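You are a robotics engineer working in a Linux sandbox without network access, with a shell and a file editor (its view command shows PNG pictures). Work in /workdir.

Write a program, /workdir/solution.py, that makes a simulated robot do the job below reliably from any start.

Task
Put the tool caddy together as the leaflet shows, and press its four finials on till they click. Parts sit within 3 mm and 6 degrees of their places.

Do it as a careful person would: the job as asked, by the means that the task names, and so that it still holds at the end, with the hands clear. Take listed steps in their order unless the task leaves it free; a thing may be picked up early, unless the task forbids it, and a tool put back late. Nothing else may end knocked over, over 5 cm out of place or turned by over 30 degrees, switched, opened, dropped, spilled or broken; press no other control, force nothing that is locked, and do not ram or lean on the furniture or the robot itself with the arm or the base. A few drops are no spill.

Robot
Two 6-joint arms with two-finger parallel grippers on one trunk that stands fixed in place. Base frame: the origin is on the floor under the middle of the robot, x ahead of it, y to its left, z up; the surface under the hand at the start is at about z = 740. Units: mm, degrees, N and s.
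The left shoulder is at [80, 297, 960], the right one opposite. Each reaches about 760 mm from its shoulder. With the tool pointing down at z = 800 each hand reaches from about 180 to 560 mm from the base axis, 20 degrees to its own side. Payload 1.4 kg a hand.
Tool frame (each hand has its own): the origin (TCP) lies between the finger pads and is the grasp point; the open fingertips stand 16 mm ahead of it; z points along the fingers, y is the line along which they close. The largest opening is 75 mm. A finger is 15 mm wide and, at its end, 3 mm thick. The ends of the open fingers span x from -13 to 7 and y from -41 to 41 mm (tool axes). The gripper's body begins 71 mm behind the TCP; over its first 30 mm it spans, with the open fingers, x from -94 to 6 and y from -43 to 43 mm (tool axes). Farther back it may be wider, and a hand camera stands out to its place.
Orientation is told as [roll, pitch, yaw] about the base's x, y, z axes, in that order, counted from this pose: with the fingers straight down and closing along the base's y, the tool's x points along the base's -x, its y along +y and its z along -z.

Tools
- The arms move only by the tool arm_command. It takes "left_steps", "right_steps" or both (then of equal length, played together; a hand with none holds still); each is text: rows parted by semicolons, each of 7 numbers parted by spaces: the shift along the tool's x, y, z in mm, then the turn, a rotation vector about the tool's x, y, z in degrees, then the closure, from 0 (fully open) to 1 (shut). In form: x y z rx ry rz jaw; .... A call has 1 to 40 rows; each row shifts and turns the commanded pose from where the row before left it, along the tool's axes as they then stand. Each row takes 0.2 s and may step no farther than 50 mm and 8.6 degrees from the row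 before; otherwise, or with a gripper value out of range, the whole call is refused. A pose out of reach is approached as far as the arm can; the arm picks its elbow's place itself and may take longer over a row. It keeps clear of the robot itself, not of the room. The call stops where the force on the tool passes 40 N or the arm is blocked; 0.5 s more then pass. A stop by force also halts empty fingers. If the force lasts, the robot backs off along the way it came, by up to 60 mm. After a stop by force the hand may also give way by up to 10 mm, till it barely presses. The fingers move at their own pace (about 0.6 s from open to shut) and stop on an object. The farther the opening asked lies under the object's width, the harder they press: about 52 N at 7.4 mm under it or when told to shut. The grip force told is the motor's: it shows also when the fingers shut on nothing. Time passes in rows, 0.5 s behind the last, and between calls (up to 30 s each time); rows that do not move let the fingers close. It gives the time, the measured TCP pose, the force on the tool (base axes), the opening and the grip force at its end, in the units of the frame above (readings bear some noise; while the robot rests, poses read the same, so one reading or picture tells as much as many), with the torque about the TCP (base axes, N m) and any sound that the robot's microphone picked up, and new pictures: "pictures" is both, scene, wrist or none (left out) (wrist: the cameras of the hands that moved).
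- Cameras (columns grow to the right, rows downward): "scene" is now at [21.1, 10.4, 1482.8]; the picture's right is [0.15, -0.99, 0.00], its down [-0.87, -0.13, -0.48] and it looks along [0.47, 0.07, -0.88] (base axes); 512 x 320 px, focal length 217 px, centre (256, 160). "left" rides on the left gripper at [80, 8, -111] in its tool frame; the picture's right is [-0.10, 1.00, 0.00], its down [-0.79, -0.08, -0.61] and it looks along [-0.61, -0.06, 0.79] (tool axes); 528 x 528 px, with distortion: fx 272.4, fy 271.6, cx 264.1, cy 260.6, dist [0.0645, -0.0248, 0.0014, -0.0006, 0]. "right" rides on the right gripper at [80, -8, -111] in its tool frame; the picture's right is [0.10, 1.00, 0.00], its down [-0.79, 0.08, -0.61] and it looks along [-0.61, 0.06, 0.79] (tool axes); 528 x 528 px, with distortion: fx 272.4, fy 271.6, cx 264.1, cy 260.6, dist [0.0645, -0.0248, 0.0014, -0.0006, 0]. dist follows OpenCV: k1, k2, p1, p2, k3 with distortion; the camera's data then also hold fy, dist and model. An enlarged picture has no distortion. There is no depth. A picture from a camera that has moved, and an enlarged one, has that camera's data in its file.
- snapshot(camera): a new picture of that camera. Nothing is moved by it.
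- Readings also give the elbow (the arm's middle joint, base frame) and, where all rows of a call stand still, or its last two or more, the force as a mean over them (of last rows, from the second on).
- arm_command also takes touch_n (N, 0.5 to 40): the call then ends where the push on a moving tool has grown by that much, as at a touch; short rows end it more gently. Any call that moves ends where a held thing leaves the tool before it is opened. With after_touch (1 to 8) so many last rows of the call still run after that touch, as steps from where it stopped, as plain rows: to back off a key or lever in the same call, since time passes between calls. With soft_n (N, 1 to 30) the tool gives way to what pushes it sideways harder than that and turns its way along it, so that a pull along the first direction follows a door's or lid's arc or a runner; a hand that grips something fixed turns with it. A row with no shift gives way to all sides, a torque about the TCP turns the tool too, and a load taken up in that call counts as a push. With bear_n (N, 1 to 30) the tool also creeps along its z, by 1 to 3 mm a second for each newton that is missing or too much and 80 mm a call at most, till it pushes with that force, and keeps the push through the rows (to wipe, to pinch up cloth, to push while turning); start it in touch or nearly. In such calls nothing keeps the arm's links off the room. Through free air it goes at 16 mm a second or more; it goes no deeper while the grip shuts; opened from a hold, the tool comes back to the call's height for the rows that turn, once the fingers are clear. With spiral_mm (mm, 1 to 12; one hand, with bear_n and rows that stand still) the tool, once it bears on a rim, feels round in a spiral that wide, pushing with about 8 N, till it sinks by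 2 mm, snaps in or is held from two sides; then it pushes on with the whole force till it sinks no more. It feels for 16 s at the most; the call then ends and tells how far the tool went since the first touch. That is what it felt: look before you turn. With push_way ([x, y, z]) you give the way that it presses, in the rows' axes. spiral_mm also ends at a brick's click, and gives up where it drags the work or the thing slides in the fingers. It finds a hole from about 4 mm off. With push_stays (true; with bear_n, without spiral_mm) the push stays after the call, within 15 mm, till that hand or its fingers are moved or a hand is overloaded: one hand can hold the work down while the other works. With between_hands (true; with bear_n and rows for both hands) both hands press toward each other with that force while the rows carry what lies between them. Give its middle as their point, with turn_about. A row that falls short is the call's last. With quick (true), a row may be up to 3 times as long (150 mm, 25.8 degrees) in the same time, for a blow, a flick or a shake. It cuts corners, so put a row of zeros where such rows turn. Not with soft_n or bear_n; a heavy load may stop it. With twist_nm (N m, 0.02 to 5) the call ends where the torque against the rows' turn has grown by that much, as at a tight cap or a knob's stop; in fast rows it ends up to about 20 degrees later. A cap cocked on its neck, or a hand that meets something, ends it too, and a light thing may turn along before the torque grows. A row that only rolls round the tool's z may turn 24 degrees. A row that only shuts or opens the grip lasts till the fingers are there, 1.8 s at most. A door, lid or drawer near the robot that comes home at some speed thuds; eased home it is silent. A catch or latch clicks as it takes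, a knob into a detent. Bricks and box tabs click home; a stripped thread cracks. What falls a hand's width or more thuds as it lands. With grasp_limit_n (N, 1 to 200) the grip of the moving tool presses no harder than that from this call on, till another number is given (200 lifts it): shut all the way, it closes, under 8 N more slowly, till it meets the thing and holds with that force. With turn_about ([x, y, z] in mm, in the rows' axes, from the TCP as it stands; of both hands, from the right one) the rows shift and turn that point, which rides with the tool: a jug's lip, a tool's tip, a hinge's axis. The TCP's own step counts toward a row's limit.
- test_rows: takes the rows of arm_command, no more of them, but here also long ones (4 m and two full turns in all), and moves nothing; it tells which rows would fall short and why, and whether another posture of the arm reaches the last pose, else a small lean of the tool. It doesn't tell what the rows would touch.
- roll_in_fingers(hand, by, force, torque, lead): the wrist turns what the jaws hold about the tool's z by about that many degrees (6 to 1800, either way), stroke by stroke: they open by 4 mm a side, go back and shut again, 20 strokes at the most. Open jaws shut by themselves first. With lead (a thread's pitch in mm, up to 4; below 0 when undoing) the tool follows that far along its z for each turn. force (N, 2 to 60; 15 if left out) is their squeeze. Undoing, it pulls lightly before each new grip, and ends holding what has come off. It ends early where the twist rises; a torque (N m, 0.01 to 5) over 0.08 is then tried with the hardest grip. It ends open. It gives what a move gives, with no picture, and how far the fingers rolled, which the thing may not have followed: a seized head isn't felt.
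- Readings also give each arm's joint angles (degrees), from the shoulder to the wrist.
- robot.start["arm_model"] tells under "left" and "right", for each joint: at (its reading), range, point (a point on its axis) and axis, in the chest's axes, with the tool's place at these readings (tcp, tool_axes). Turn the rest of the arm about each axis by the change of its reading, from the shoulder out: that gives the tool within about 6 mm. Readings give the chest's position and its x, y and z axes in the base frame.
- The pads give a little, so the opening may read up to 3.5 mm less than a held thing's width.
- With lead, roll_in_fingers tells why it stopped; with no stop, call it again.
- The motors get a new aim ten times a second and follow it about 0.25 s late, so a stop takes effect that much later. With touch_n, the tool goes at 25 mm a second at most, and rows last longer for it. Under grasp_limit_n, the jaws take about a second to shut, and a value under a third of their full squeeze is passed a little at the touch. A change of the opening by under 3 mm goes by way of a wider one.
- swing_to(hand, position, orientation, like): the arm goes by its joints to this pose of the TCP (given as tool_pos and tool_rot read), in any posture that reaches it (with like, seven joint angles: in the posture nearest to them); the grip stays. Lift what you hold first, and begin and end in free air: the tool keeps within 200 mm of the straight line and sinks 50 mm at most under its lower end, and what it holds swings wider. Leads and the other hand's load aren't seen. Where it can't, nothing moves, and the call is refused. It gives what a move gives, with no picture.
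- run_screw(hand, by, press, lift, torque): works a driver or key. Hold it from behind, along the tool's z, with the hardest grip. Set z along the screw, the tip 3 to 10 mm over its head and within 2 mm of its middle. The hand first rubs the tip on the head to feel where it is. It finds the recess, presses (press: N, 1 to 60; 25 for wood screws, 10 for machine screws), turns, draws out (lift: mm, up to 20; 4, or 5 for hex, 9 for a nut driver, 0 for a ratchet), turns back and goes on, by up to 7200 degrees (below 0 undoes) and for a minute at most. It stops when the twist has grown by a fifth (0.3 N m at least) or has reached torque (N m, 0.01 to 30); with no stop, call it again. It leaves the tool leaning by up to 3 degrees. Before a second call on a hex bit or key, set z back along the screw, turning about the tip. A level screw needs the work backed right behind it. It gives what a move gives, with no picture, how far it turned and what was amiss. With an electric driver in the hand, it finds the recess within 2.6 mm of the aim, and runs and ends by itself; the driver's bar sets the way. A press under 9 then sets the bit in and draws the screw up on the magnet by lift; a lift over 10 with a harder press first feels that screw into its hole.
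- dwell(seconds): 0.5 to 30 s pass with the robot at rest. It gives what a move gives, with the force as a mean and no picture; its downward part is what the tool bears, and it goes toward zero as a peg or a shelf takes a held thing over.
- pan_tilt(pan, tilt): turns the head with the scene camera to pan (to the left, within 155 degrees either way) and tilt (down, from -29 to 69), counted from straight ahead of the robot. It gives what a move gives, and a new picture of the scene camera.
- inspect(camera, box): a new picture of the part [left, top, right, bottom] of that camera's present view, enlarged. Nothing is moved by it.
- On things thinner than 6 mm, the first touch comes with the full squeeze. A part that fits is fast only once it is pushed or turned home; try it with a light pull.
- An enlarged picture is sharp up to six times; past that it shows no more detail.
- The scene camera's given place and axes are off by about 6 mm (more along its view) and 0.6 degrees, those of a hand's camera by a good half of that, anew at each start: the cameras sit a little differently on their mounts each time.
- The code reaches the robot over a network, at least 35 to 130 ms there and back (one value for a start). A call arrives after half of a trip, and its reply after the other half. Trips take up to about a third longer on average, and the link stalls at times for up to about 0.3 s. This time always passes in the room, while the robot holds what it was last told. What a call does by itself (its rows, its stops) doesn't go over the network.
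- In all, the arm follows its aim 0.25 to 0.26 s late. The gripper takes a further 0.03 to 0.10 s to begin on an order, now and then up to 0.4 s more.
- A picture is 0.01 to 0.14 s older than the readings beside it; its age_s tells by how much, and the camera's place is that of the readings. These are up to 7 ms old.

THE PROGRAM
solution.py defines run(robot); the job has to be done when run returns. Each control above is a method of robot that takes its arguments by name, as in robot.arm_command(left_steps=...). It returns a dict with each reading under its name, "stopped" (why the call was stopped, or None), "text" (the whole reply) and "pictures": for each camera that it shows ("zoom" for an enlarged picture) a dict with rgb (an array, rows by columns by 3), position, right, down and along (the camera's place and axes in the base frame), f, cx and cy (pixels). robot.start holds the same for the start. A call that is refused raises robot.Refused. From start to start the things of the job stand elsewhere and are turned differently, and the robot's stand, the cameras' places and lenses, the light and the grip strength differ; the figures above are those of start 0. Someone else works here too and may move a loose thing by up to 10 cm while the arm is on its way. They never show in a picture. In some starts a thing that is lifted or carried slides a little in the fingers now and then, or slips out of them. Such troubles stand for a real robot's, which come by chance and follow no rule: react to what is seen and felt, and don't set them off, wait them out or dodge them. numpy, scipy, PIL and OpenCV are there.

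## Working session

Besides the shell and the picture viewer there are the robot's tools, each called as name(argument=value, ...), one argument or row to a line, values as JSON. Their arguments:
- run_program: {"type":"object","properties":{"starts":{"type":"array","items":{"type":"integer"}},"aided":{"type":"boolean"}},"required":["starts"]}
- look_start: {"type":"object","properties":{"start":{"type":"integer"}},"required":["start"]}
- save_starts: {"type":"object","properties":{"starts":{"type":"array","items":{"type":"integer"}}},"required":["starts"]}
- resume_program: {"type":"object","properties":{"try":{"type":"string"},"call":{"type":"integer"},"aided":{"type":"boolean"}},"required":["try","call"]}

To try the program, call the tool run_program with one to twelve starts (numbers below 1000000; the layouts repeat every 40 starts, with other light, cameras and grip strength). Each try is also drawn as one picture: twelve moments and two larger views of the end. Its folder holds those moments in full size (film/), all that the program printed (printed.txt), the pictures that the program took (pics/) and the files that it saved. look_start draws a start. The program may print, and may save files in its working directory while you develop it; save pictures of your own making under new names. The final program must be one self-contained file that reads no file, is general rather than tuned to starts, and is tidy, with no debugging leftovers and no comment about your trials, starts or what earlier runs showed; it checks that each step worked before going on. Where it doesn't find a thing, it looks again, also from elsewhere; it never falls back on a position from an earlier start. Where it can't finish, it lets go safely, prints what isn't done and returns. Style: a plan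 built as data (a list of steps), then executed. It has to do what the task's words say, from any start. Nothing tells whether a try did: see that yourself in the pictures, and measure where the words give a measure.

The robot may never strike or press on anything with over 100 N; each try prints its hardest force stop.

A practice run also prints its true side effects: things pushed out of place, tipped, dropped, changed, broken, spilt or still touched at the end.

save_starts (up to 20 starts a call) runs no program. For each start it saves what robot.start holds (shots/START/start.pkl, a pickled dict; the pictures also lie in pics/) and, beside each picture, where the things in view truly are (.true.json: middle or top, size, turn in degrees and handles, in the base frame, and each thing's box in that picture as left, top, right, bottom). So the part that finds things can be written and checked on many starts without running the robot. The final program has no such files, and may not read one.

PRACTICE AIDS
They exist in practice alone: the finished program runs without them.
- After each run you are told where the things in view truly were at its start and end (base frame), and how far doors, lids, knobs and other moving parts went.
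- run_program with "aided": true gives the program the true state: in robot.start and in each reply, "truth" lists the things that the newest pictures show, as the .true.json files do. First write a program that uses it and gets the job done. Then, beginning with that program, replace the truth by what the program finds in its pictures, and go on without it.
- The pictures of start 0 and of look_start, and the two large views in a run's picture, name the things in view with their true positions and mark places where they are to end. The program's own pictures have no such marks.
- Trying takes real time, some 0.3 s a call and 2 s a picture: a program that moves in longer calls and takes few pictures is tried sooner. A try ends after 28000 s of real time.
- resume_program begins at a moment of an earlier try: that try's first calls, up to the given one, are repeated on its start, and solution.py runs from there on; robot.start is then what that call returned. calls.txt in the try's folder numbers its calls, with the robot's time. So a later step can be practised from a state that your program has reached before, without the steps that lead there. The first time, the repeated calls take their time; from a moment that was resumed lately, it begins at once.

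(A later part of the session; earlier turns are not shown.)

```bash
cd /workdir; wc -l src/*.py; cat src/g_kinds.py src/h_bench.py
```

```text
   116 src/a_math.py
   175 src/b_shapes.py
   252 src/c_vision.py
   113 src/d_belief.py
   241 src/e_arm.py
    97 src/f_ground.py
   112 src/g_kinds.py
   243 src/h_bench.py
   185 src/i_choice.py
   155 src/j_room.py
   269 src/k_hands.py
   175 src/l_fallen.py
   148 src/z_run.py
  2281 total
# ----------------------------------------------------------------------------
# The kit: how each kind of part is gripped, and where the leaflet puts it
# ----------------------------------------------------------------------------

BASE_TOP, RACK_TOP, RACK_PITCH = TABLE_Z + 16, TABLE_Z + 20, 42.0


@dataclasses.dataclass(eq=False)
class Grip:
    """Ways to take hold of something: (tool pose in its frame, cost) pairs, each at any of the turns."""
    ways: list
    turns: tuple
    width: float
    gap: float

    def __post_init__(self):
        self.costs = np.array([cost for _, cost in self.ways])

    def tools(self, frames):
        """The tool poses, by frame, by way and by turn."""
        return frames[..., None, None, :, :] @ np.array([[spin(z=a) @ way for a in self.turns] for way, _ in self.ways])


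@dataclasses.dataclass(eq=False)
class Kind:
    """Seats are frames on the base. Heights are over a seat: `entry` is where the part begins to go in.
    The makeshift grip is for a part that has fallen over."""
    name: str
    shape: Shape
    grip: Grip
    makeshift: Grip
    seats: list
    entry: float
    lift: float
    feet: list
    guide: str = ""


def leaning(x, z, lean):
    """A tool pose with the fingers closing along y, and pointing away from the hand's camera by `lean`."""
    return tool_pose((x, 0, z), (0, -lean, 0))


def by_tips(z, lean):
    """The same, with the lowest corner of the fingertips at height z."""
    sine = np.sin(np.radians(lean))
    return leaning((4 if lean > 0 else 11) * sine, z + 6 * abs(sine), lean) @ shift(z=-16)


def board_grip(spots, gap=17):
    leans = {12: 0.0, 0: 0.5, 24: 1.0, -12: 3.0}
    return Grip([(leaning(x, z, lean), cost + more) for (x, z), cost in spots.items() for lean, more in leans.items()],
                (0, 180), 6, gap)


def edge_grip(spots, low, high, roomy=True):
    """The fingertips pinch a lying board by two edges, off its middle, which leaves room for the other hand."""
    leans = {(0, 0): 0, (0, -15): 1.5, (0, 15): 1}
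    if roomy:
        leans |= {(0, 30): 3, (180, 15): 2, (180, 0): 3, (180, 30): 4}
    face = shift(z=(low + high) / 2) @ spin(x=90)
    return Grip([(face @ spin(z=end) @ flat(x, 0, 0, yaw) @ by_tips(-3, lean), cost + more)
                 for x, cost in spots.items() for end in (0, 180) for (yaw, lean), more in leans.items()],
                (0, 180), high - low, min(high - low + 16, WIDEST))


def side_ways(z, leans, yaws=(0,)):
    """The fingertips reach past the axis of a lying post or finial."""
    return [(spin(z=yaw) @ leaning(0, z, lean) @ shift(z=-8), cost) for yaw in yaws for lean, cost in leans.items()]


def rib_grip(pitch, depth):
    """The fingertips reach into two neighbouring slots and pinch the wood between them."""
    return Grip([(by_tips(-depth, lean), cost) for lean, cost in ((0, 0), (12, 0.5), (24, 3), (-12, 2))],
                (0, 180), pitch - 7.5, pitch - 3.4)


def ends(half):
    return [(-half, 0, 0), (half, 0, 0)]


QUARTERS, ALL_ROUND = (0, 90, 180, 270), tuple(range(0, 360, 15))
CORNERS = [flat(POST_X * x, POST_Y * y, 0, yaw) for x, y, yaw in ((-1, -1, 0), (1, -1, 90), (1, 1, 180), (-1, 1, 270))]
POST = Kind("post", make_post(),
            Grip([(spin(z=yaw) @ leaning(-1, 60, lean), cost) for yaw in QUARTERS
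                  for lean, cost in ((15, 0), (0, 0.5), (30, 1.5), (42, 5.5), (-15, 3))], (0,), 22, 44),
            Grip(side_ways(14, {90: 0.5, 105: 0, 120: 1, -90: 1, -105: 2, -75: 2}, QUARTERS), (0,), 22, 38),
            CORNERS, entry=14, lift=45, feet=[(0, 0, -14)])
DIVIDER = Kind("divider", make_divider(), board_grip({(14, 44): 0, (-12, 52): 2.5}, gap=30),
               edge_grip({35: 0, 22: 1}, 0, 61.8),
               [flat(x, 0, -7, 90) for x in (-SLOT_X, SLOT_X)], entry=7, lift=60, feet=ends(49))
LONG_PANEL = Kind("long panel", make_panel(77.4), board_grip({(-10, 52): 0, (-10, 64): 1.5, (0, 52): 0.5, (0, 64): 2}),
                  edge_grip({35: 0, 60: 1.5}, 0, 69.9),
                  [shift(y=y) for y in (-POST_Y, POST_Y)], entry=81, lift=85, feet=ends(77), guide="post")
SHORT_PANEL = Kind("short panel", make_panel(47.4), board_grip({(0, 52): 0, (-10, 52): 0.5, (0, 62): 1.5}),
                   edge_grip({34: 0}, 0, 69.9),
                   [flat(x, 0, 0, 90) for x in (-POST_X, POST_X)], entry=81, lift=85, feet=ends(47), guide="post")
HANDLE = Kind("handle board", make_handle(), board_grip({(-8, 70): 0, (0, 116): 2}, gap=26),
              edge_grip({23: 0}, 105, 122, roomy=False), [shift()], entry=70, lift=80, feet=ends(79), guide="divider")
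FINIAL = Kind("finial", make_finial(),
              Grip([(by_tips(2, lean), cost) for lean, cost in (
                  (10, 0), (0, 0.3), (20, 0.7), (30, 2), (40, 5), (-15, 3), (-30, 6), (-37, 7))], ALL_ROUND, 26, 46),
              Grip(side_ways(6, {-60: 0, -72: 2, 75: 0, 87: 3, -90: 8, 105: 8}), ALL_ROUND, 26, 46),
              [corner @ shift(z=70) for corner in CORNERS], entry=11, lift=35, feet=[(0, 0, 0)], guide="post")

IN_POST_RACK = [(POST, flat(58 * k - 87, 0, 0, yaw)) for k, yaw in enumerate((0, -90, 90, 0))]
IN_PANEL_RACK = [(kind, shift(0, RACK_PITCH * (k - 3), -14))
                 for k, kind in enumerate([DIVIDER] * 2 + [SHORT_PANEL] * 2 + [LONG_PANEL] * 2 + [HANDLE])]

BASE_RIB, RACK_RIB = rib_grip(2 * SLOT_X, 6.5), rib_grip(RACK_PITCH, 9)
ACROSS_RACK = Grip([(by_tips(-14, lean), cost) for lean, cost in ((0, 0), (15, 0), (30, 2), (-15, 2))], (0, 180), 52, 70)
KINDS = [POST, DIVIDER, LONG_PANEL, SHORT_PANEL, HANDLE, FINIAL]
# ----------------------------------------------------------------------------
# The bench: where everything is, and looking at it
# ----------------------------------------------------------------------------

HANDS_UP = np.array([0.0, -20.0, 90.0, 60.0, 90.0, 0.0])


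class Bench:
    def __init__(self, robot):
        self.robot, self.belief = robot, Belief()
        self.arms = [Arm(robot, self.belief, name) for name in SIDE]
        self.head = Body(self.belief, "head")
        self.base = Body(self.belief, "base", make_base())
        self.panel_rack = Body(self.belief, "panel rack", make_rack(40, 145, RACK_PITCH * np.arange(-3, 4)))
        self.post_rack = Body(self.belief, "post rack", make_rack(110, 26))
        self.stands = {self.base: BASE_TOP, self.panel_rack: RACK_TOP, self.post_rack: RACK_TOP}
        self.parts = [Body(self.belief, FINIAL.name, FINIAL.shape, FINIAL) for _ in FINIAL.seats]
        self.table, self.walls, self.homes = None, [], {}
        self.troubled, self.shaken, self.snags = False, False, set()
        for rack, contents, doubt in ((self.post_rack, IN_POST_RACK, (0.3, 0.3, 0.05, 0.2, 0.2, 1.0)),
                                      (self.panel_rack, IN_PANEL_RACK, (1.0, 0.3, 0.05, 0.4, 0.1, 0.3))):
            for kind, seat in contents:
                self.parts.append(Body(self.belief, kind.name, kind.shape, kind))
                self.parts[-1].put(rack, seat, doubt)
        for arm in self.arms:
            fingers = Body(self.belief, "fingers", make_open_fingers())
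            fingers.put(arm, np.eye(4), [0.05] * 6)
            observe({arm.camera: [View(robot.start["pictures"][arm.name])]}, fingers, [], least=0.4)

    @staticmethod
    def lose(part):
        part.last_seen = part.frame()
        part.holder = part.seat = None

    def other(self, arm):
        return self.arms[arm is self.arms[0]]

    def on(self, holder):
        return [part for part in self.parts if part.holder is holder]

    def held(self):
        return [part for part in self.parts if part.holder in self.arms]

    def loose(self):
        return [part for part in self.on(None) if self.known(part)]

    def fallen(self):
        return [part for part in self.loose() if part.kind is not FINIAL or tilt_of(part.frame()) > 45]

    def bodies(self, *but):
        return [body for body in (*self.stands, *self.parts) if body not in but and self.known(body)]

    def known(self, body):
        return body.seat is not None and (body.holder not in self.stands or body.holder.seat is not None)

    def solids(self, *but):
        return self.walls + [body.solid() for body in self.bodies(*but)]

    def free_seats(self, kind):
        taken = [part.seat[:3, 3] for part in self.parts if part.kind is kind and part.fitted]
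        return [seat for seat in kind.seats if all(norm(seat[:3, 3] - place) > 5 for place in taken)]

    def waiting(self, kind):
        return [part for part in self.parts if part.kind is kind and not part.fitted and self.known(part)]

    def guides(self, kind, seat):
        """The fitted parts into which, or onto which, a part goes."""
        return [part for part in self.parts if part.fitted and part.name == kind.guide
                and kind.shape.distance(carry(inv(seat) @ part.seat, [(0, 0, 65)]))[0] < 12]

    def target(self, kind, seat):
        """Where a part has to go, with its guides standing as they do."""
        guides = self.guides(kind, seat)
        if guides:
            meant = np.array([carry(inv(seat) @ guide.seat, (0, 0, 70)) for guide in guides])
            off = np.array([carry(inv(seat) @ guide.local(), (0, 0, 70)) for guide in guides]) - meant
            yaw = np.degrees((off[:, 1] * meant[:, 0]).sum() / ((meant[:, 0] ** 2).sum() + 1))
            seat = seat @ flat(*off.mean(0)[:2], 0, yaw)
        return self.base.frame() @ seat

    @staticmethod
    def sits_right(part):
        feet = carry(part.local(), part.kind.feet) - carry(part.kind.seats[0], part.kind.feet)
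        return feet[:, 2].max() < 2.5 and tilt_of(part.local()) < 5

    def on_top(self, points):
        """How far points lie inside the edge of the table."""
        return -(points[..., :2] @ self.table[:, :2].T + self.table[:, 2]).max(-1)

    # The head's camera

    def head_picture(self, overview, points):
        """An enlarged picture of the head's camera that shows these points."""
        overview.frame = self.head.frame()
        pixels = np.clip(overview.pixels(points), 0, overview.size)
        area = np.clip(np.r_[pixels.min(0) - 8, pixels.max(0) + 8], 0, np.tile(overview.size, 2))
        view = View(self.robot.inspect(camera="scene", box=area.astype(int).tolist())["pictures"]["zoom"])
        view.frame = self.head.frame()
        return view

    def survey(self):
        """With the arms parked: finds the table, the leaflet, the base, the racks and the loose finials."""
        if self.head.seat is None:
            self.overview = View(self.robot.pan_tilt(pan=0, tilt=62)["pictures"]["scene"])
            self.head.put(None, self.overview.frame, (6, 6, 8, 0.6, 0.6, 0.6))
        ground = Ground([self.head_picture(self.overview, np.array(box(*xs, *ys, TABLE_Z, TABLE_Z)))
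                         for xs in ((470, 880), (180, 470)) for ys in ((-600, 0), (0, 600))])
        unknown = ground.cover([TRUNK] + [body.solid() for arm in self.arms for body in (arm, *self.on(arm))], 16)
        top = np.concatenate(ground.wide(ground.bare & ~unknown))
        self.table = ConvexHull(ground.places(top)).equations
        for arm in self.arms:
            arm.sides = np.percentile(ground.places(top)[:, 1], (0.2, 99.8)) + (-15, 15)
        unknown |= ~cv2.dilate(filled(ground.size, top).astype(np.uint8), disc(8)).astype(bool)
        for stand in self.stands:
            self.find_stand(ground, stand, unknown)
            if stand.seat is None:
                raise Trouble(f"the {stand.name} is not to be seen")
            unknown |= ground.cover([body.solid() for body in (stand, *self.on(stand))], 8)
        if all(part.kind is FINIAL for part in self.on(None)):
            outlines = [ground.places(cells[ConvexHull(cells).vertices]) for cells in ground.wide(~ground.bare & ~unknown)]
            self.walls = [(Shape([[(x, y, z) for x, y in outline for z in (TABLE_Z, TABLE_Z + 280)]]), np.eye(4))
                          for outline in outlines]
        self.note_finials(ground, unknown | ground.cover(self.walls))

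    def find_stand(self, ground, stand, unknown):
        height, along = self.stands[stand], self.on(stand)
        solids = [(stand.shape, shift(z=height))] + [(part.shape, shift(z=height) @ part.local()) for part in along]
        guesses = [shift(z=height) @ frame for score, frame in ground.find(solids, unknown) if score > 0.55]
        old, saved = stand.seat, self.belief.save() if stand.seat is not None else None
        if old is not None:
            guesses = [frame for frame in guesses if abs(wrap(yaw_of(frame) - yaw_of(stand.frame()))) < 90]
        if not guesses:
            return
        view = self.head_picture(self.overview, np.concatenate([carry(guesses[0] @ shift(z=-height) @ frame, shape.corners)
                                                                for shape, frame in solids]))
        tried = []
        for frame in guesses:
            stand.put(None, frame, on_table(6, 3))
            saved_now = self.belief.save()
            score = observe({self.head: [view]}, stand, self.bodies(stand, *along), along, least=0.3)
            tried.append((score, frame, self.belief.save()))
            self.belief.restore(saved_now)
        score, stand.seat, learnt = max(tried, key=lambda entry: entry[0])
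        if score < 0.3 and old is not None:
            stand.seat, learnt = old, saved
        self.belief.restore(learnt)

    def note_finials(self, ground, unknown):
        """Takes the red things for the loose finials; one that would be hidden stays where it was last seen."""
        places, finials = ground.finials(unknown), [part for part in self.on(None) if part.kind is FINIAL]
        for finial in filter(self.known, finials):
            cell = np.clip(ground.cells(carry(finial.frame(), [(0, 0, 15)]))[0], 0, np.subtract(ground.size, 1))
            apart = [norm(place - finial.frame()[:2, 3]) for place in places]
            if min(apart, default=99) < 35:
                places.pop(int(np.argmin(apart)))
                finial.loosen(on_table(max(5, min(apart) / 2), 0))
            elif ground.bare[tuple(cell.astype(int))]:
                finial.seat = None
        for finial, place in zip(itertools.filterfalse(self.known, finials), places):
            finial.put(None, shift(*place, TABLE_Z), on_table(9, 0))

    # The hands' cameras

    def find_finials(self, arm):
        """Notes the loose finials that a hand's camera shows, taking its bearings from the base."""
        view = arm.picture()
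        self.see_stand({arm.camera: [view]}, self.base, 0.52)
        view.frame = arm.camera.frame()
        ground = Ground([view])
        solids = [TRUNK, arm.solid()] + self.solids(*self.loose())
        self.note_finials(ground, ground.cover(solids, 6) | (self.on_top(ground.everywhere) < -120))

    def watch(self, arm, point, wide):
        """The views of the idle hand, for a second angle on the work at a point; none unless it makes out the base."""
        watcher = self.other(arm)

        def made_out(view):
            return self.see({watcher.camera: [view]}, self.base, [None], 0.45, 0.4, self.on(self.base))

        if wide and not made_out(watcher.picture()):
            return {}
        view = watcher.close_up(point, 140)
        return {watcher.camera: [view]} if made_out(view) else {}

    def see(self, looks, body, doubts, good, least, along=(), seats=(np.eye(4),), head_start=0.04):
        """Fits a body, allowing it more and more doubt, and other seats, till the fit is good; tells if it was found.
        Of fits that are much alike, the first one and upright ones are preferred."""
        saved, seat, tried = self.belief.save(), body.seat, []
        for change, doubt in itertools.product(seats, doubts):
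            self.belief.restore(saved)
            body.seat = seat @ change
            score = observe(looks, body, self.arms + self.bodies(body, *along), along, least, doubt)
            merit = score + head_start * (not tried) + 0.03 * body.frame()[2, 2]
            tried.append((merit, score, body.seat, self.belief.save()))
            if score >= good:
                break
        _, score, body.seat, learnt = max(tried, key=lambda entry: entry[0])
        if score < least:
            body.seat = seat
        self.belief.restore(learnt)
        return score >= least

    def see_stand(self, looks, stand, least=0.44):
        """Finds a stand with its parts, or else by itself, as they may lean; tells if it was found."""
        doubts, groups = [on_table(0.5, 0.3), on_table(6, 3)], dict.fromkeys([tuple(self.on(stand)), ()])
        return any(self.see(looks, stand, doubts, 0.52, least, parts) for parts in groups)

    def see_base(self, arm, views, point, wide):
        """Finds the base in a hand's views and in the idle hand's; gives the views of both."""
        found = self.see_stand({arm.camera: views}, self.base, 0.44 if wide else 0.36)
        watched = self.watch(arm, point, wide)
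        if not found and (wide or not watched):
            raise Trouble("the base is not where it was")
        return {arm.camera: views} | watched

    def see_part(self, looks, part):
        """Finds a part in a rack, in the base, on the table or in the other hand."""
        if part.holder is None and part.kind is FINIAL:
            yaw = 10 * (part in self.fallen())
            found = self.see(looks, part, [on_table(0.5, yaw), on_table(10, yaw)], 0.65, 0.48)
        elif part.holder is self.post_rack:
            quarters = [spin(z=yaw) for yaw in QUARTERS]
            found = self.see(looks, part, [(0.2, 0.2, 0, 0.1, 0.1, 1), (1, 1, 0.5, 2, 2, 3)], 0.66, 0.4, seats=quarters)
        else:
            leans = [spin(x=lean) for lean in ((0, 13, -13) if part.kind is DIVIDER else (0,))]
            found = self.see(looks, part, [(0.3, 0.2, 0.05, 0.2, 0.1, 0.2), (2, 1.5, 3, 3, 3, 2)], 0.55, 0.35, seats=leans)
        if not found:
            part.last_seen = part.frame() if part.holder in (None, self.base) else None
            raise Trouble(f"the {part.name} is not where it was")

    def see_held(self, looks, part):
        """Finds a part in the fingers, where it may have slid or swung."""
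        slight, wide = self.in_fingers(part, 0.2, 0.05), self.in_fingers(part, 7, 0.3)
        swung = [inv(part.seat) @ spin(y=angle) @ part.seat for angle in (0, 12, -12, 24, -24, 36, -36)]
        if not (self.see(looks, part, [slight, wide], 0.85, 0.45) or part.kind is FINIAL
                or self.see(looks, part, [wide], 0.6, 0.35, seats=swung)):
            raise Trouble(f"the {part.name} is not seen in the fingers")

    @staticmethod
    def in_fingers(part, along, across):
        """The doubt about a held part, which can shift and turn along the pads far more than across them."""
        axes, roll = part.seat[:3, :3].T ** 2, across if part.kind is FINIAL else min(1.5 * along, 5)
        return np.sqrt(np.r_[axes @ np.square([along, across, along]), axes @ np.square([across, roll, across])])
```

```bash
cd /workdir; cat src/i_choice.py src/j_room.py
```

```text
# ----------------------------------------------------------------------------
# Choosing arms, grips and ways
# ----------------------------------------------------------------------------

AMPLE, EASY, SCANT, NEVER = 12.0, 10.0, 1.0, -40.0


@dataclasses.dataclass
class Hold:
    """An arm grips a body in one of the ways of a grip, turned about the upright of a frame on that body."""
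    score: float
    arm: Arm
    body: Body
    grip: Grip
    way: int
    frame: np.ndarray

    def tool(self):
        return self.body.frame() @ self.frame @ self.grip.ways[self.way][0]

    def hand(self):
        return make_hand(round(self.grip.gap), True), self.tool()

    def above(self, height):
        """The tool drawn off: along the upright of a thing that stands, else, and from a finial, along the fingers."""
        tool, frame = self.tool(), self.body.frame()
        way = tool[:3, 2] if self.body.kind is FINIAL or tilt_of(frame) > 25 else frame[:3, 2]
        return shift(*way * height / way[2]) @ tool


def steepness(tools):
    """Degrees left till the fingers lean too far from straight down."""
    return 58 - np.degrees(np.arccos(np.clip(-tools[..., 2, 2], -1, 1)))


def rate_ways(arm, grip, frames, motions, solids=None):
    """For each way of gripping at the frames, and moving so from there: its rating at its best turn, and that turn."""
    tools = grip.tools(frames)
    rooms = np.min([arm.room(motion @ tools) for motion in motions], axis=0)
    rolls = np.abs(inverse(arm.name, tools)[..., 5])
    rates = np.minimum(np.minimum(rooms, steepness(tools)), AMPLE) + 0.02 * rooms - 0.004 * rolls
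    if solids is not None:
        hand = make_hand(round(grip.gap), True)
        for way_tools, way_rates in zip(tools, rates):
            best = 0.0
            for k in np.argsort(-way_rates):
                if way_rates[k] > best:
                    clear = np.interp(clearance([(hand, way_tools[k])], solids, 9), (-9, -5, 0, 9), (-5, SCANT, 4, AMPLE))
                    way_rates[k] = min(way_rates[k], clear + 0.05 * way_rates[k])
                    best = max(best, way_rates[k])
    return np.maximum(rates.max(-1), NEVER), np.take(grip.turns, rates.argmax(-1))


def rate_taking(bench, arm, part, frames, solids=None):
    """The ratings for taking a part; while one of its kind is held, that one keeps its arm and its way."""
    rates, turns = rate_ways(arm, part.kind.grip, frames, (np.eye(4), shift(z=part.kind.lift)), solids)
    if part.holder in bench.arms:
        rates = np.where((part.holder is arm) & (np.arange(rates.shape[-1]) == part.hold.way), AMPLE, NEVER) + 0 * rates
    return rates, turns


def rate_setting(arm, kind, frames, solids=None):
    return rate_ways(arm, kind.grip, frames, (np.eye(4), shift(z=kind.entry + 16)), solids)


def join_rates(grip, taking, setting):
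    """From ratings by (arm, part, way) and by (arm, seat, way): the scores by (arm, part, seat, way)."""
    a, b = taking[..., :, None, :], setting[..., None, :, :]
    low = np.minimum(a, b)
    return np.where(low < SCANT, low - 10, low + 0.1 * (np.maximum(a, b) - AMPLE) - grip.costs)


def pairings(scores):
    """All orders of seats for the parts, and how easy the hardest job of each order is."""
    parts, seats = scores.shape[-3:-1]
    orders = np.array(list(itertools.permutations(range(seats), parts)))
    jobs = scores.max((-4, -1))[..., np.arange(parts), orders]
    return orders, 0.85 * jobs.min(-1) + 0.15 * jobs.mean(-1)


def shunned(bench, arm, body, grip):
    """The extra cost of the ways of gripping that have failed before."""
    return np.array([4.0 * ((arm, body, grip, way) in bench.snags) for way in range(len(grip.ways))])


def choose_job(bench, parts):
    """The hold and the seat of the first job in the best pairing of some parts of one kind with the free seats."""
    kind, seats, arms = parts[0].kind, bench.free_seats(parts[0].kind), bench.arms
    taking = np.array([[rate_taking(bench, arm, part, part.frame(), bench.solids(part, part.holder)) for part in parts]
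                       for arm in arms])
    round_seats = [bench.solids(bench.base, *bench.held(), *(bench.guides(kind, seat) if kind is FINIAL else ()))
                   for seat in seats]
    setting = np.array([[rate_setting(arm, kind, bench.base.frame() @ seat, solids)
                         for seat, solids in zip(seats, round_seats)] for arm in arms])
    scores = join_rates(kind.grip, taking[:, :, 0], setting[:, :, 0])
    scores -= np.array([[[shunned(bench, arm, part, kind.grip)] for part in parts] for arm in arms])
    scores[[any(part not in parts for part in bench.on(arm)) for arm in arms]] = 2 * NEVER
    orders, eases = pairings(scores)
    i, j = max(enumerate(orders[eases.argmax()]),
               key=lambda ij: (parts[ij[0]].holder in arms, scores[:, ij[0], ij[1]].max()))
    a, way = np.unravel_index(scores[:, i, j].argmax(), scores[:, i, j].shape)
    hold = Hold(scores[a, i, j, way], arms[a], parts[i], kind.grip, way, spin(z=taking[a, i, 1, way]))
    return hold, seats[j] @ spin(z=setting[a, j, 1, way])


def choose_hold(bench, grips, motions, solids_for):
    """The best hold of a free hand among some grips, each a (body, frame on it, grip, cost)."""
    holds = []
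    for (body, frame, grip, cost), arm in itertools.product(grips, bench.arms):
        if not bench.on(arm):
            drawn_off = shift(z=body.kind.lift if body.kind else 35)
            rates, turns = rate_ways(arm, grip, body.frame() @ frame, [np.eye(4), drawn_off, *motions], solids_for(body))
            scores = np.where(rates < SCANT, NEVER, rates - grip.costs - cost - shunned(bench, arm, body, grip))
            way = scores.argmax()
            holds.append(Hold(scores[way], arm, body, grip, way, frame @ spin(z=turns[way])))
    return max((hold for hold in holds if hold.score > NEVER), key=lambda hold: hold.score, default=None)


def loose_hold(bench, part, *ignored):
    grips = [(part, np.eye(4), part.kind.grip, 0), (part, np.eye(4), part.kind.makeshift, 3)]
    return choose_hold(bench, grips, (), lambda body: bench.solids(body, *ignored))


def choose_hand_over(bench, part):
    """A tool pose in which a hand can offer the part that it holds, and the other hand's hold on it there."""
    giver, taker, grip, giving = part.holder, bench.other(part.holder), part.kind.grip, inv(part.local())
    places = list(itertools.product((280, 330, 380, 430), range(-160, 161, 80), (870, 910, 950)))
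    tilts = [spin(*turned_by) for tilt in (20, -20, 35, -35) for turned_by in ((tilt, 0), (0, tilt))]
    frames = np.array([flat(*place, yaw) @ tilt @ shift(*-part.shape.middle)
                       for place in places for yaw in range(0, 360, 20) for tilt in [np.eye(4)] + tilts])
    offers = np.minimum(giver.room(frames @ giving), giver.room(frames @ giving @ shift(z=-50)))
    frames, offers = frames[offers > 4], offers[offers > 4]
    seats = bench.base.frame() @ np.array(bench.free_seats(part.kind))
    merits = np.minimum(rate_setting(taker, part.kind, seats)[0].max(0), EASY)
    merits -= grip.costs + shunned(bench, taker, part, grip)
    hands = [make_hand(round(gap), True) for gap in (part.hold.grip.gap, grip.gap)]
    options = []
    for way, yaw in itertools.product(range(len(grip.ways)), grip.turns):
        taking = spin(z=yaw) @ grip.ways[way][0]
        apart, tools = clearance([(hands[0], giving)], [(hands[1], taking)], 12), frames @ taking
        wrists = SIDE[giver.name] * (frames @ (giving - taking) @ np.r_[-TCP_FROM_WRIST, 1])[:, 1]
        rooms = np.min([offers, taker.room(tools), taker.room(tools @ shift(z=-80)),
                        steepness(tools) - 10, wrists / 12], axis=0)
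        scores = np.minimum(rooms, AMPLE) + 0.05 * rooms + apart / 2 + merits[way]
        options += [(scores[k], k, way, yaw) for k in np.argsort(-scores)[:40] if rooms[k] > 3 and apart > 3]
    for score, k, way, yaw in sorted(options, reverse=True):
        offer = frames[k] @ giving
        solids = [(hands[0], offer), (hands[1], frames[k] @ spin(z=yaw) @ grip.ways[way][0]), (part.shape, frames[k])]
        if clearance(solids, bench.solids(part)) > 25:
            return offer, Hold(score, taker, part, grip, way, spin(z=yaw))
    raise Trouble(f"the {part.name} cannot be handed over")


def choose_route(bench, arm, goal, gap):
    """Joint angles, row by row, of the lowest route to a posture that keeps the hand and its load clear."""
    held = bench.on(arm)
    mine = [(make_hand(round(max(gap, arm.opening)), True), np.eye(4))] + [(part.shape, part.local()) for part in held]
    solids = bench.solids(*held) + [bench.other(arm).solid(whole=True)]

    def clear(tool):
        placed = [(shape, tool @ frame) for shape, frame in mine]
        space = arm.space(*carry(tool, HAND_POINTS).T).min()
        return min(clearance(placed, solids), space + 10, min(map(lowest, placed)) - TABLE_Z)

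    ends_at = arm.frame(), arm.frame(goal)
    ends_clear = [clear(tool) for tool in ends_at]
    best = (-np.inf, None)
    for height, inward in itertools.product((0, 880, 920, 955, 990, 1025), (0, 60)):
        stops = []
        for tool in ends_at:
            way_in = np.array([60, 300 * SIDE[arm.name]]) - tool[:2, 3]
            if height > tool[2, 3] + 10 or inward:
                stops.append(arm.near(shift(*inward * way_in / norm(way_in), max(height - tool[2, 3], 0)) @ tool))
        route, margin = arm.route(*stops, goal), np.inf
        for q in route[1:-1]:
            tool = arm.frame(q)
            needed = min(25, *(at_end + 0.15 * norm(tool[:3, 3] - end[:3, 3]) for end, at_end in zip(ends_at, ends_clear)))
            margin = min(margin, clear(tool) - needed)
            if margin <= best[0]:
                break
        if margin > best[0]:
            best = (margin, route)
        if margin > -3:
            break
    return best[1]
# ----------------------------------------------------------------------------
# Choosing where to slide the base and the racks, so that the hands reach
# ----------------------------------------------------------------------------

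def slides(bench, stand):
    """The motions on offer for a stand, and what each costs; the first is to stay."""
    if stand is bench.base:
        steps = itertools.product(range(-240, 91, 30), range(-150, 151, 30), (0, -30, 30, -60, 60))
    elif stand is bench.panel_rack:
        steps = [(*stand.frame()[:2, :2] @ (aside, along), yaw)
                 for aside, along, yaw in itertools.product((0, -20, 20), range(-270, 271, 15), (0, -10, 10, -20, 20))]
    else:
        steps = itertools.product(range(-120, 121, 30), range(-120, 121, 30), (0,))
    steps = np.array(sorted(steps, key=norm))
    middle = shift(*stand.frame()[:3, 3])
    motions = np.array([middle @ flat(x, y, 0, yaw) @ inv(middle) for x, y, yaw in steps])
    corners = carry(stand.frame(), stand.shape.corners) if stand is bench.base else stand.frame()[None, :3, 3]
    inside = bench.on_top(corners @ motions[:, :3, :3].transpose(0, 2, 1) + motions[:, None, :3, 3]).min(1)
    keep = inside >= min(8 if stand is bench.base else 70, inside[0])
    return motions[keep], (norm(steps[:, :2], axis=1) / 150 + np.abs(steps[:, 2]) / 60)[keep]


def ease_after(bench, kind, stand, motions):
    """How easy the hardest job of a kind would be after each motion; a rack is taken to follow the base's needs."""
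    def taking(arm, part):
        if part.holder is stand:
            return rate_taking(bench, arm, part, motions @ part.frame())[0]
        rates = rate_taking(bench, arm, part, part.frame()[None])[0]
        if part.holder in bench.stands:
            at_best = rate_taking(bench, arm, part, slides(bench, part.holder)[0] @ part.frame())[0].max(0)
            rates = np.maximum(rates, at_best - (7 if kind is POST else 1))
        return rates

    base = (motions if stand is bench.base else np.eye(4)[None]) @ bench.base.frame()
    taking = np.moveaxis(np.array([[taking(arm, part) for part in bench.waiting(kind)] for arm in bench.arms]), 2, 0)
    setting = np.array([rate_setting(arm, kind, base[:, None] @ np.array(bench.free_seats(kind)))[0] for arm in bench.arms])
    return np.minimum(pairings(join_rates(kind.grip, taking, np.moveaxis(setting, 1, 0)))[1].max(-1), EASY)


def grips_on(bench, stand):
    """Where a stand can be taken hold of: (body, frame on it, grip, cost)."""
    parts = bench.on(stand)
    if stand is bench.base:
        own = [(spin(z=90), BASE_RIB)] * all(part.kind is POST for part in parts)
    elif stand is bench.panel_rack:
        own = [(shift(y=y), RACK_RIB) for y in RACK_PITCH * np.arange(-2.5, 3)
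               if all(abs(part.seat[1, 3] - y) > RACK_PITCH for part in parts)]
    else:
        own = [(shift(x=x), ACROSS_RACK) for x in (0, -58, 58) if not parts]
    return ([(stand, frame, grip, norm(frame[:3, 3]) / 100) for frame, grip in own]
            + [(part, np.eye(4), part.kind.grip, 4 + norm(part.seat[:2, 3]) / 100)
               for part in parts if part.kind is not FINIAL])


def slid(stand, motion, share):
    """A stand's motion part of the way."""
    return blend(stand.frame(), motion @ stand.frame(), share) @ inv(stand.frame())


def swept(bench, stand, motion):
    """The solids of a stand and its parts at steps along a motion."""
    count = int(norm((motion @ stand.frame() - stand.frame())[:3, 3]) / 40 + abs(yaw_of(motion)) / 20) + 1
    return [(body.shape, slid(stand, motion, k / count) @ body.frame())
            for k in range(count, 0, -1) for body in (stand, *bench.on(stand))]


def stays_in_slot(board, motion):
    """A board drags its rack along only across the slot."""
    way = inv(board.frame()) @ motion @ board.frame()
    along, across, _ = np.abs(turn((0, 0, -yaw_of(way) / 2)) @ way[:3, 3])
    return along < 4 + 0.2 * across


def hold_for(bench, stand, motion):
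    """A hold by which to slide a stand, if only loose parts are in its way."""
    mine = [stand, *bench.on(stand)]
    fixed = bench.solids(*mine, *bench.loose(), *bench.held())
    now, on_the_way = [body.solid() for body in mine], swept(bench, stand, motion)
    for obstacles, wanted in ((bench.walls, 8), ([TRUNK], 8), (fixed[len(bench.walls):], 18)):
        needed = clearance(now, obstacles, wanted)
        if clearance(on_the_way, obstacles, needed) < needed:
            return None
    motions = [shift(z=z) @ slid(stand, motion, share) for share, z in ((0.5, 0), (1, 0), (1, 35))]
    at_goal = [(shape, inv(motion) @ frame) for shape, frame in fixed]
    grips = [grip for grip in grips_on(bench, stand)
             if grip[0].holder is not bench.panel_rack or stays_in_slot(grip[0], motion)]
    return choose_hold(bench, grips, motions, lambda body: bench.solids(body, stand) + at_goal)


def in_the_way(bench, solids):
    return [part for part in bench.loose() if clearance([part.solid()], solids) < 20]


def choose_slide(bench, stand, kind):
    """The motion of a stand that makes the jobs of a kind, and those to come, markedly easier; or None."""
    kinds = [later for later in KINDS[KINDS.index(kind):-1]
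             if any(stand in (bench.base, part.holder) for part in bench.waiting(later))]
    urgent = kinds if stand is bench.base else [kind]
    if min((ease_after(bench, other, stand, np.eye(4)[None])[0] for other in urgent), default=EASY) > EASY - 3:
        return None
    motions, costs = slides(bench, stand)
    eases = np.array([ease_after(bench, other, stand, motions) for other in kinds])
    values = eases[0] + 0.6 * eases.min(0) + 0.2 * eases.mean(0) - costs
    best = (values[0] + 2, None)
    for k in np.argsort(-values)[:150]:
        if values[k] <= best[0]:
            break
        hold = hold_for(bench, stand, motions[k])
        if hold:
            value = values[k] - len(in_the_way(bench, swept(bench, stand, motions[k]))) - max(6 - hold.score, 0) / 3
            best = max(best, (value, motions[k]), key=lambda entry: entry[0])
    say('slide?', stand.name, 'now', eases[:, 0], 'best', eases[:, values.argmax()], values[0], best[0])
    return best[1]


def choose_way_made(bench, part):
    """A stand that keeps the hands off a part on the table, and the nearest pose of it that makes way; or None."""
    def free(hold, solids, needed):
        return hold and clearance([hold.hand()], solids) > needed

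    if lowest(part.solid()) < TABLE_Z + 6 and not free(loose_hold(bench, part), bench.solids(part), 3):
        for stand in bench.stands:
            mine = [stand, *bench.on(stand)]
            hold = loose_hold(bench, part, *mine)
            for motion in slides(bench, stand)[0][1:] if free(hold, bench.solids(part, *mine), 3) else ():
                moved = [(body.shape, motion @ body.frame()) for body in mine]
                if free(hold, moved, 15) and hold_for(bench, stand, motion):
                    return stand, motion @ stand.frame()
    return None


def resting(part):
    """How a held part can come to rest on the table: as nearly upright as the hand can lean, or else as it was found."""
    lean = np.degrees(np.arctan2(-part.local()[0, 2], -part.local()[2, 2]))
    upright = part.hold.grip is part.kind.grip or part.kind is FINIAL
    frame = leaning(0, 0, np.clip(lean, -37, 45) if upright else 0) @ part.local()
    return shift(*-carry(frame, part.shape.middle)[:2], -lowest((part.shape, frame))) @ frame


def choose_spot(bench, arm, part, keep_off):
    """A free place on the table, within easy reach, where a held part can be set down."""
    spots = np.array(list(itertools.product(range(230, 520, 25), range(-450, 451, 25), [TABLE_Z + 10])), float)
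    half, solids = part.kind.feet[-1][0], bench.solids(part) + keep_off
    free = np.min([shape.distance(carry(inv(frame), spots)) for shape, frame in solids], axis=0)
    free = np.minimum(free, bench.on_top(spots) + 20)
    frames, motions = np.array([shift(x, y, TABLE_Z) for x, y, _ in spots]), (np.eye(4), shift(z=35))
    grip = dataclasses.replace(part.hold.grip, ways=[(resting(part) @ inv(part.local()), 0)], turns=ALL_ROUND)
    values = np.minimum(rate_ways(arm, grip, frames, motions)[0][:, 0], EASY)
    values += np.max([rate_setting(each, FINIAL, frames)[0].min(1) for each in bench.arms], axis=0) / 4
    values += np.minimum(free - half, 65) / 6 - np.abs(spots[:, 1]) / 150
    for least, k in itertools.product((10, 4), np.argsort(-np.where(free - half / 2 > 35, values, -np.inf))[:30]):
        (rate,), (turn_there,) = rate_ways(arm, grip, frames[k], motions, bench.solids(part))
        if rate > least:
            return frames[k] @ spin(z=turn_there) @ resting(part)
    raise Trouble(f"there is no free place for the {part.name}")
```

```bash
cd /workdir; cat src/k_hands.py src/z_run.py
```

```text
# ----------------------------------------------------------------------------
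# Taking, carrying and fitting
# ----------------------------------------------------------------------------

HOVER = 7.0
PECKS = [(0, 0), (0, 0), (0, 0), (1, 0), (-1, 0), (0, 1), (0, -1), (0, 0)]
SIDESTEPS = (0, 0, 1.3, -1.3, 2.3, -2.3)
SEATING_N, SNAPPING_N = (10,), (14, 22, 28, 33, 37)
LOOKOUTS = [(275, 120, -90), (275, 290, 90), (430, 150, 0), (430, 400, 0)]
OUTPOSTS = np.array(list(itertools.product((160, 200, 240, 280), (480, 440, 400, 360), (1030, 1080, 1130), (40, 60, 80))))


def go(bench, arm, posture, gap=None):
    gap = arm.gap if gap is None else gap
    arm.follow(choose_route(bench, arm, posture, gap), gap, rest=2)


def watching(bench, arm, *works, point=None):
    """A posture out at the side, clear of the other hand's work, from which a hand overlooks a point or the base."""
    side, point = SIDE[arm.name], carry(bench.base.frame(), (0, 0, 55)) if point is None else point
    tools = np.array([arm.aimed(np.array([x, side * y, z]), -side * yaw, point) for x, y, z, yaw in OUTPOSTS])
    rooms = np.min([arm.room(tools)] + [(norm(tools[:, :2, 3] - work[:2, 3], axis=1) - 170) / 4 for work in works], axis=0)
    best = np.argmax(np.minimum(rooms, 6) + OUTPOSTS @ (0, 0.015, -0.015, -0.005))
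    return arm.near(tools[best]) if rooms[best] > 0 and not bench.on(arm) else HANDS_UP


def park(bench, arm, posture):
    if np.abs(posture - arm.q).max() > 9:
        go(bench, arm, posture, None if bench.on(arm) else WIDEST)


def travel(bench, arm, tool, gap=None):
    """Takes a hand to or near a pose; the other one keeps out of its way, and watches where it can."""
    other = bench.other(arm)
    park(bench, other, watching(bench, other, arm.frame(), tool))
    go(bench, arm, arm.near(tool), gap)
    park(bench, other, watching(bench, other, tool))


def look_at(bench, arm, body):
    """Finds a stand, a part with its stand, or a loose part with the hand's camera."""
    looks, stand = {arm.camera: [arm.picture()]}, body.holder or body
    if body.holder is bench.base:
        looks = bench.see_base(arm, looks[arm.camera], carry(body.frame(), body.shape.middle), wide=False)
    elif stand in bench.stands and not bench.see_stand(looks, stand):
        raise Trouble(f"the {stand.name} is not where it was")
    if body not in bench.stands:
        bench.see_part(looks, body)


def above(body, tool):
    """How far a tool has to rise for its fingertips to be level with a body's top."""
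    return carry(body.frame(), body.shape.corners)[:, 2].max() - carry(tool, (0, 0, 16))[2]


def take_hold(bench, hold):
    """Brings the fingers round a thing and shuts them."""
    arm, body, grip = hold.arm, hold.body, hold.grip
    rise = above(body, hold.tool()) + 11
    bench.snags.add((arm, body, grip, hold.way))
    if body.holder in bench.arms:
        go(bench, arm, arm.near(hold.above(rise + 30)), grip.gap)
    else:
        travel(bench, arm, hold.above(rise + 40), grip.gap)
    look_at(bench, arm, body)
    if clearance([hold.hand()], bench.solids(body, body.holder)) < -7:
        raise Trouble(f"there is no room for the hand at the {body.name}")
    side = 1
    for peck in SIDESTEPS:
        aside = shift(y=side * peck)
        for _ in range(3):
            arm.settle(hold.above(rise) @ aside)
            look_at(bench, arm, body)
            off = carry(inv(hold.above(rise) @ aside) @ arm.frame(), (0, 0, 16)) - (0, 0, 16)
            say('pre-grasp', side * peck, off)
            if abs(off[1]) < np.clip((grip.gap - grip.width) / 4, 1.1, 2.5) and norm(off) < 5:
                break
        if abs(off[1]) > 3 or norm(off) > 7:
            continue
        short = arm.sink_to(hold.tool() @ aside)
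        say('down', (inv(hold.tool()) @ arm.frame())[:3, 3], turn_of(inv(hold.tool()) @ arm.frame()))
        if short < 3 or lowest(arm.solid()) < TABLE_Z + 1:
            break
        side = side if peck else -np.sign(off[1])
        arm.glide(hold.above(rise), 8)
    else:
        raise Trouble(f"the fingers did not get round the {body.name}")
    if short < 3:
        arm.ease()
    arm.grip(0)
    say('opening', arm.opening)
    if not -4.5 < arm.opening - grip.width < 2:
        raise Trouble(f"the fingers did not shut on the {body.name}")
    bench.snags.remove((arm, body, grip, hold.way))


def release(arm, body, grip):
    """Opens the fingers and draws them off upward."""
    arm.ease()
    arm.grip(grip.gap)
    arm.rise(above(body, arm.frame()) + 28, 10)
    arm.take_aim()


def check_held(arm, part):
    if arm.opening < part.hold.grip.width - 4.5:
        raise Trouble(f"the {part.name} has slipped out")


def pick(bench, hold):
    """Takes a part from where it stands or lies, or from the other hand."""
    arm, part, kind = hold.arm, hold.body, hold.body.kind
    take_hold(bench, hold)
    off = inv(hold.tool()) @ arm.frame()
    tool = hold.grip.ways[hold.way][0] @ pose(off[:3, 3] * (1, 0, 1), turn(turn_of(off) * (0, 1, 0)))
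    first = hold.above(20) @ inv(hold.tool()) @ arm.frame()
    giver, given, part.hold, part.taken_from = part.holder, part.hold, hold, part.frame()
    part.put(arm, inv(tool), [0] * 6, tool[:3, 3])
    part.loosen(bench.in_fingers(part, 1.2, 0.35))
    if giver in bench.arms:
        giver.grip(given.grip.gap)
        giver.glide(giver.frame() @ shift(z=-50), 6)
    else:
        arm.glide(first, 5)
        arm.rise((max(kind.lift, kind.entry + 20) if giver in (None, bench.base) else kind.lift) - 20)
    check_held(arm, part)


def insert(bench, arm, part, seat):
    """Lowers a held part into its seat; where it meets an edge, lifts it, looks and tries again."""
    kind = part.kind

    def tool(height, aside=(0, 0)):
        return bench.target(kind, seat) @ shift(*aside, height) @ inv(part.local())

    def feet():
        return carry(inv(bench.target(kind, seat)) @ part.frame(), kind.feet) - kind.feet

    def look(close):
        check_held(arm, part)
        points = carry(part.frame(), kind.feet)
        nearest = points[norm(points - arm.camera.frame()[:3, 3], axis=1).argmin()]
        views = [arm.picture()] + ([arm.close_up(nearest, 200)] if close else [])
        looks = bench.see_base(arm, views, points.mean(0), wide=not close)
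        bench.see_held(looks, part)
        for guide in bench.guides(kind, seat):
            bench.see(looks, guide, [(0.1, 0.1, 0, 0.05, 0.05, 0.3)], 0.5, 0.45)
        say('feet', len(looks), feet().ravel(), 'held', bench.belief[part])

    def lined_up(aside):
        return np.abs(feet()[:, :2] - aside).max() < 1.3 and feet()[:, 2].min() > kind.entry + HOVER - 4

    def line_up(aside):
        for _ in range(3):
            for _ in range(2):
                arm.settle(tool(kind.entry + HOVER, aside))
                say('settled', aside, feet().ravel())
                if lined_up(aside) or feet()[:, 2].mean() > kind.entry + HOVER + 5:
                    break
            look(close=True)
            if lined_up(aside):
                break
        return np.abs(feet()[:, :2] - aside).max() < 3

    def lower(aside):
        for step, height in enumerate((*np.arange(kind.entry - 10, 2, -12), -7)):
            arm.glide(tool(height, aside), 3.5 if step < 2 else 6)
            say('lower', float(height), feet().ravel(), arm.load())
            check_held(arm, part)
            if height > 15 and (step == 1 or arm.load() > TOUCH_N):
                look(close=True)
            if feet()[:, 2].max() > height + 8:
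                break
        return kind is FINIAL or feet()[:, 2].max() < min(kind.entry - 4, 45)

    def press():
        with contextlib.suppress(Trouble):
            for force in SNAPPING_N if kind is FINIAL else SEATING_N:
                if not arm.clicked and (force < 15 or feet()[:, 2].mean() < kind.entry):
                    arm.push(force, carry(part.frame(), np.mean(kind.feet, axis=0)))
                    say('pushed', feet().ravel(), arm.opening)
        arm.ease()
        say('eased', feet().ravel())
        return arm.clicked or feet()[:, 2].mean() < 3.5

    travel(bench, arm, tool(kind.entry + 45))
    look(close=False)
    arm.clicked = False
    for aside in PECKS:
        if line_up(aside) and lower(aside) and press():
            return
        say('MISS', kind.name)
        arm.rise(kind.entry + HOVER + 5 - feet()[:, 2].min(), 6)
        if arm.adrift:
            arm.take_aim()
        look(close=True)
    raise Trouble(f"the {part.name} does not go in")


def let_go(bench, arm, part, seat):
    """Lets go of a part in its seat and, unless it has clicked, looks whether it sits there."""
    kind, seat = part.kind, inv(bench.base.frame()) @ bench.target(part.kind, seat)
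    part.put(bench.base, seat, (0.5, 0.5, 0.3, 0.6, 0.6, 0 if kind is FINIAL else 1.2))
    part.fitted = kind is FINIAL and arm.clicked
    release(arm, part, kind.grip)
    if not part.fitted:
        look_at(bench, arm, part)
        say('slack', bench.belief[part])
        part.fitted = bench.sits_right(part)


def set_down(bench, arm, part, keep_off=()):
    """Sets a held part on a free place of the table; a finial that is let go there at a slant rights itself."""
    spot = choose_spot(bench, arm, part, list(keep_off))
    travel(bench, arm, shift(z=35) @ spot @ inv(part.local()))
    check_held(arm, part)
    bench.see_held({arm.camera: [arm.picture()]}, part)
    arm.settle(shift(z=10) @ spot @ inv(part.local()))
    arm.glide(shift(z=-6) @ spot @ inv(part.local()), 4)
    part.put(None, shift(*part.frame()[:2, 3], TABLE_Z) if part.kind is FINIAL else spot, on_table(3, 0))
    release(arm, part, part.hold.grip)
    if part.kind is FINIAL:
        look_at(bench, arm, part)


def search_finials(bench, wanted):
    """Looks with the hands' cameras into the places that are hidden from the head."""
    for (x, y, yaw), arm in itertools.product(LOOKOUTS, bench.arms):
        if len(bench.waiting(FINIAL)) < wanted:
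            travel(bench, arm, tool_pose((x, y * SIDE[arm.name], 960), (0, 0, yaw * SIDE[arm.name])))
            bench.find_finials(arm)


def move_aside(bench, part, keep_off=()):
    hold = loose_hold(bench, part)
    if hold:
        pick(bench, hold)
        set_down(bench, hold.arm, part, keep_off)
    return hold is not None


def bring_out(bench, finial):
    """Moves a finial into the open, first sliding away a stand that keeps the hands off it."""
    way_made = choose_way_made(bench, finial)
    if way_made:
        slide(bench, *way_made)
    return move_aside(bench, finial)


def slide(bench, stand, goal):
    """Slides a stand over the table, after moving the loose parts that are in its way."""
    motion = goal @ inv(stand.frame())
    for part in in_the_way(bench, swept(bench, stand, motion)):
        move_aside(bench, part, swept(bench, stand, motion))
    hold = hold_for(bench, stand, motion)
    if hold is None:
        raise Trouble(f"the {stand.name} cannot be slid")
    say('SLIDE', stand.name, stand.frame()[:2, 3], '->', goal[:2, 3], yaw_of(motion), hold.arm.name, hold.body.name, hold.score)
    arm = hold.arm
    take_hold(bench, hold)
    start, tool = stand.frame(), inv(stand.frame()) @ arm.frame()
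    bench.homes.setdefault(stand, start)
    length = norm((goal - start)[:3, 3]) + 1.5 * abs(yaw_of(goal @ inv(start)))
    arm.haul(lambda share: blend(start, goal, share) @ tool, length)
    now = arm.frame() @ inv(tool)
    stand.put(None, flat(*now[:2, 3], bench.stands[stand], yaw_of(now)), on_table(3, 2))
    release(arm, hold.body, hold.grip)
    look_at(bench, arm, stand)
    say('slid', (inv(goal) @ stand.frame())[:3, 3], yaw_of(inv(goal) @ stand.frame()))
# ----------------------------------------------------------------------------
# The steps of the job
# ----------------------------------------------------------------------------

def clear_hands(bench, _=None):
    """Lifts the hands off whatever they are at, and holds them up out of the way."""
    for part in bench.held():
        if part.holder.opening < part.hold.grip.width - 4.5:
            bench.lose(part)
    arms = sorted(bench.arms, key=lambda arm: len(bench.on(arm)))
    for arm in arms:
        if bench.table is None:
            arm.follow(arm.route(HANDS_UP))
        elif arm.frame()[2, 3] < 940 or abs(arm.frame()[1, 3]) < 220:
            with contextlib.suppress(Trouble):
                arm.ease()
            if not bench.on(arm) and arm.gap == 0:
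                arm.grip(arm.opening + 8)
            with contextlib.suppress(Trouble):
                arm.glide(shift(x=max(215 - arm.frame()[0, 3], 0), z=20) @ arm.frame(), 5)
            arm.rise(max(925 - arm.frame()[2, 3], 60))
            arm.take_aim()
    for arm in arms:
        park(bench, arm, HANDS_UP)


def take_stock(bench, _=None):
    """Finds everything anew."""
    clear_hands(bench)
    bench.survey()
    for body in bench.bodies(): body.holder is None and say(body.name, body.frame()[:3, 3], yaw_of(body.frame()))
    for part in bench.held():
        if part.kind is FINIAL:
            set_down(bench, part.holder, part)
    find_missing(bench)


def empty_hands(bench, _=None):
    for part in bench.held():
        set_down(bench, part.holder, part)


def gather_finials(bench, _):
    """Finds all finials, and brings those close under the robot into the open while nothing tall stands near."""
    search_finials(bench, len(FINIAL.seats))
    for finial in bench.waiting(FINIAL):
        if finial.frame()[0, 3] < 215:
            bring_out(bench, finial)


def fit_one(bench, kind):
    """Fits a part of a kind, first sliding the base or its rack where the hands would not reach."""
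    if kind is FINIAL:
        search_finials(bench, 1)
    if not bench.waiting(kind):
        raise Trouble(f"a {kind.name} is not to be seen")
    for stand in dict.fromkeys([bench.base] + [part.holder for part in bench.waiting(kind)]):
        motion = choose_slide(bench, stand, kind) if stand in bench.stands else None
        if motion is not None:
            slide(bench, stand, motion @ stand.frame())
    hold, seat = choose_job(bench, bench.waiting(kind))
    awkward = hold.score < 4 or kind.grip.costs[hold.way] > 4
    if kind is FINIAL and awkward and bring_out(bench, hold.body):
        hold, seat = choose_job(bench, bench.waiting(kind))
    arm, part = hold.arm, hold.body
    say('JOB', kind.name, hold.score, arm.name, part.frame()[:3, 3], kind.grip.ways[hold.way][0][:3, 3], 'lean', np.degrees(np.arccos(-kind.grip.ways[hold.way][0][2, 2])), seat[:3, 3])
    if hold.score < -9:
        empty_hands(bench)
        raise Trouble(f"a {kind.name} or its seat is out of reach")
    if part.holder is not arm:
        pick(bench, hold)
    insert(bench, arm, part, seat)
    let_go(bench, arm, part, seat)
    if not part.fitted:
        raise Trouble(f"the {kind.name} does not sit right")


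def fit_all(bench, kind):
    """Fits the parts of a kind one by one, after putting right what has fallen or come loose."""
    bench.shaken |= kind is HANDLE
    while bench.free_seats(kind):
        recover(bench)
        fit_one(bench, next(filter(bench.free_seats, KINDS)))


def put_back(bench, _):
    """Slides the racks that were moved back to where they stood."""
    for rack, home in list(bench.homes.items()):
        def astray():
            return norm((rack.frame() - home)[:3, 3]) > 22 or abs(yaw_of(inv(home) @ rack.frame())) > 12

        if rack is not bench.base and astray():
            slide(bench, rack, home)
            if astray():
                raise Trouble(f"the {rack.name} is not back in its place")


@dataclasses.dataclass
class Step:
    name: str
    action: object
    subject: object = None
    tries: int = 5
    vital: bool = True


PLAN = [Step("find the parts", take_stock),
        Step("gather the finials", gather_finials, tries=3, vital=False),
        Step("stand the four posts in the base", fit_all, POST),
        Step("set the two dividers into their slots", fit_all, DIVIDER),
        Step("slide the two long panels between the posts", fit_all, LONG_PANEL),
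        Step("slide the two short panels between the posts", fit_all, SHORT_PANEL),
        Step("set the handle board into the dividers", fit_all, HANDLE),
        Step("press the four finials on", fit_all, FINIAL),
        Step("put the racks back", put_back),
        Step("take the hands away", clear_hands)]
GIVING_UP = [Step("set down what is held", empty_hands, tries=2), Step("put the racks back", put_back, tries=2),
             Step("take the hands away", clear_hands, tries=2)]


def carry_out(bench, step):
    """Does a step; after trouble it takes stock and tries again, till all its tries have fitted nothing."""
    troubles = []
    while troubles.count(sum(part.fitted for part in bench.parts)) < step.tries:
        try:
            if bench.troubled and step.action is not take_stock:
                take_stock(bench)
            bench.troubled = False
            step.action(bench, step.subject)
            return True
        except (Trouble, bench.robot.Refused, ValueError, IndexError, RuntimeError) as trouble:
            print(f"Trouble in the step '{step.name}': {trouble}.")
            say('TROUBLE', trouble, '' if isinstance(trouble, Trouble) else traceback.format_exc())
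            bench.troubled = bench.shaken = True
            troubles.append(sum(part.fitted for part in bench.parts))
    return False


def run(robot):
    bench = Bench(robot)
    for k, step in enumerate(PLAN):
        if not carry_out(bench, step) and step.vital:
            print("Not done:", "; ".join(later.name for later in PLAN[k:]))
            for last in GIVING_UP:
                bench.troubled = False
                carry_out(bench, last)
            return
    print("The caddy is put together.")
```

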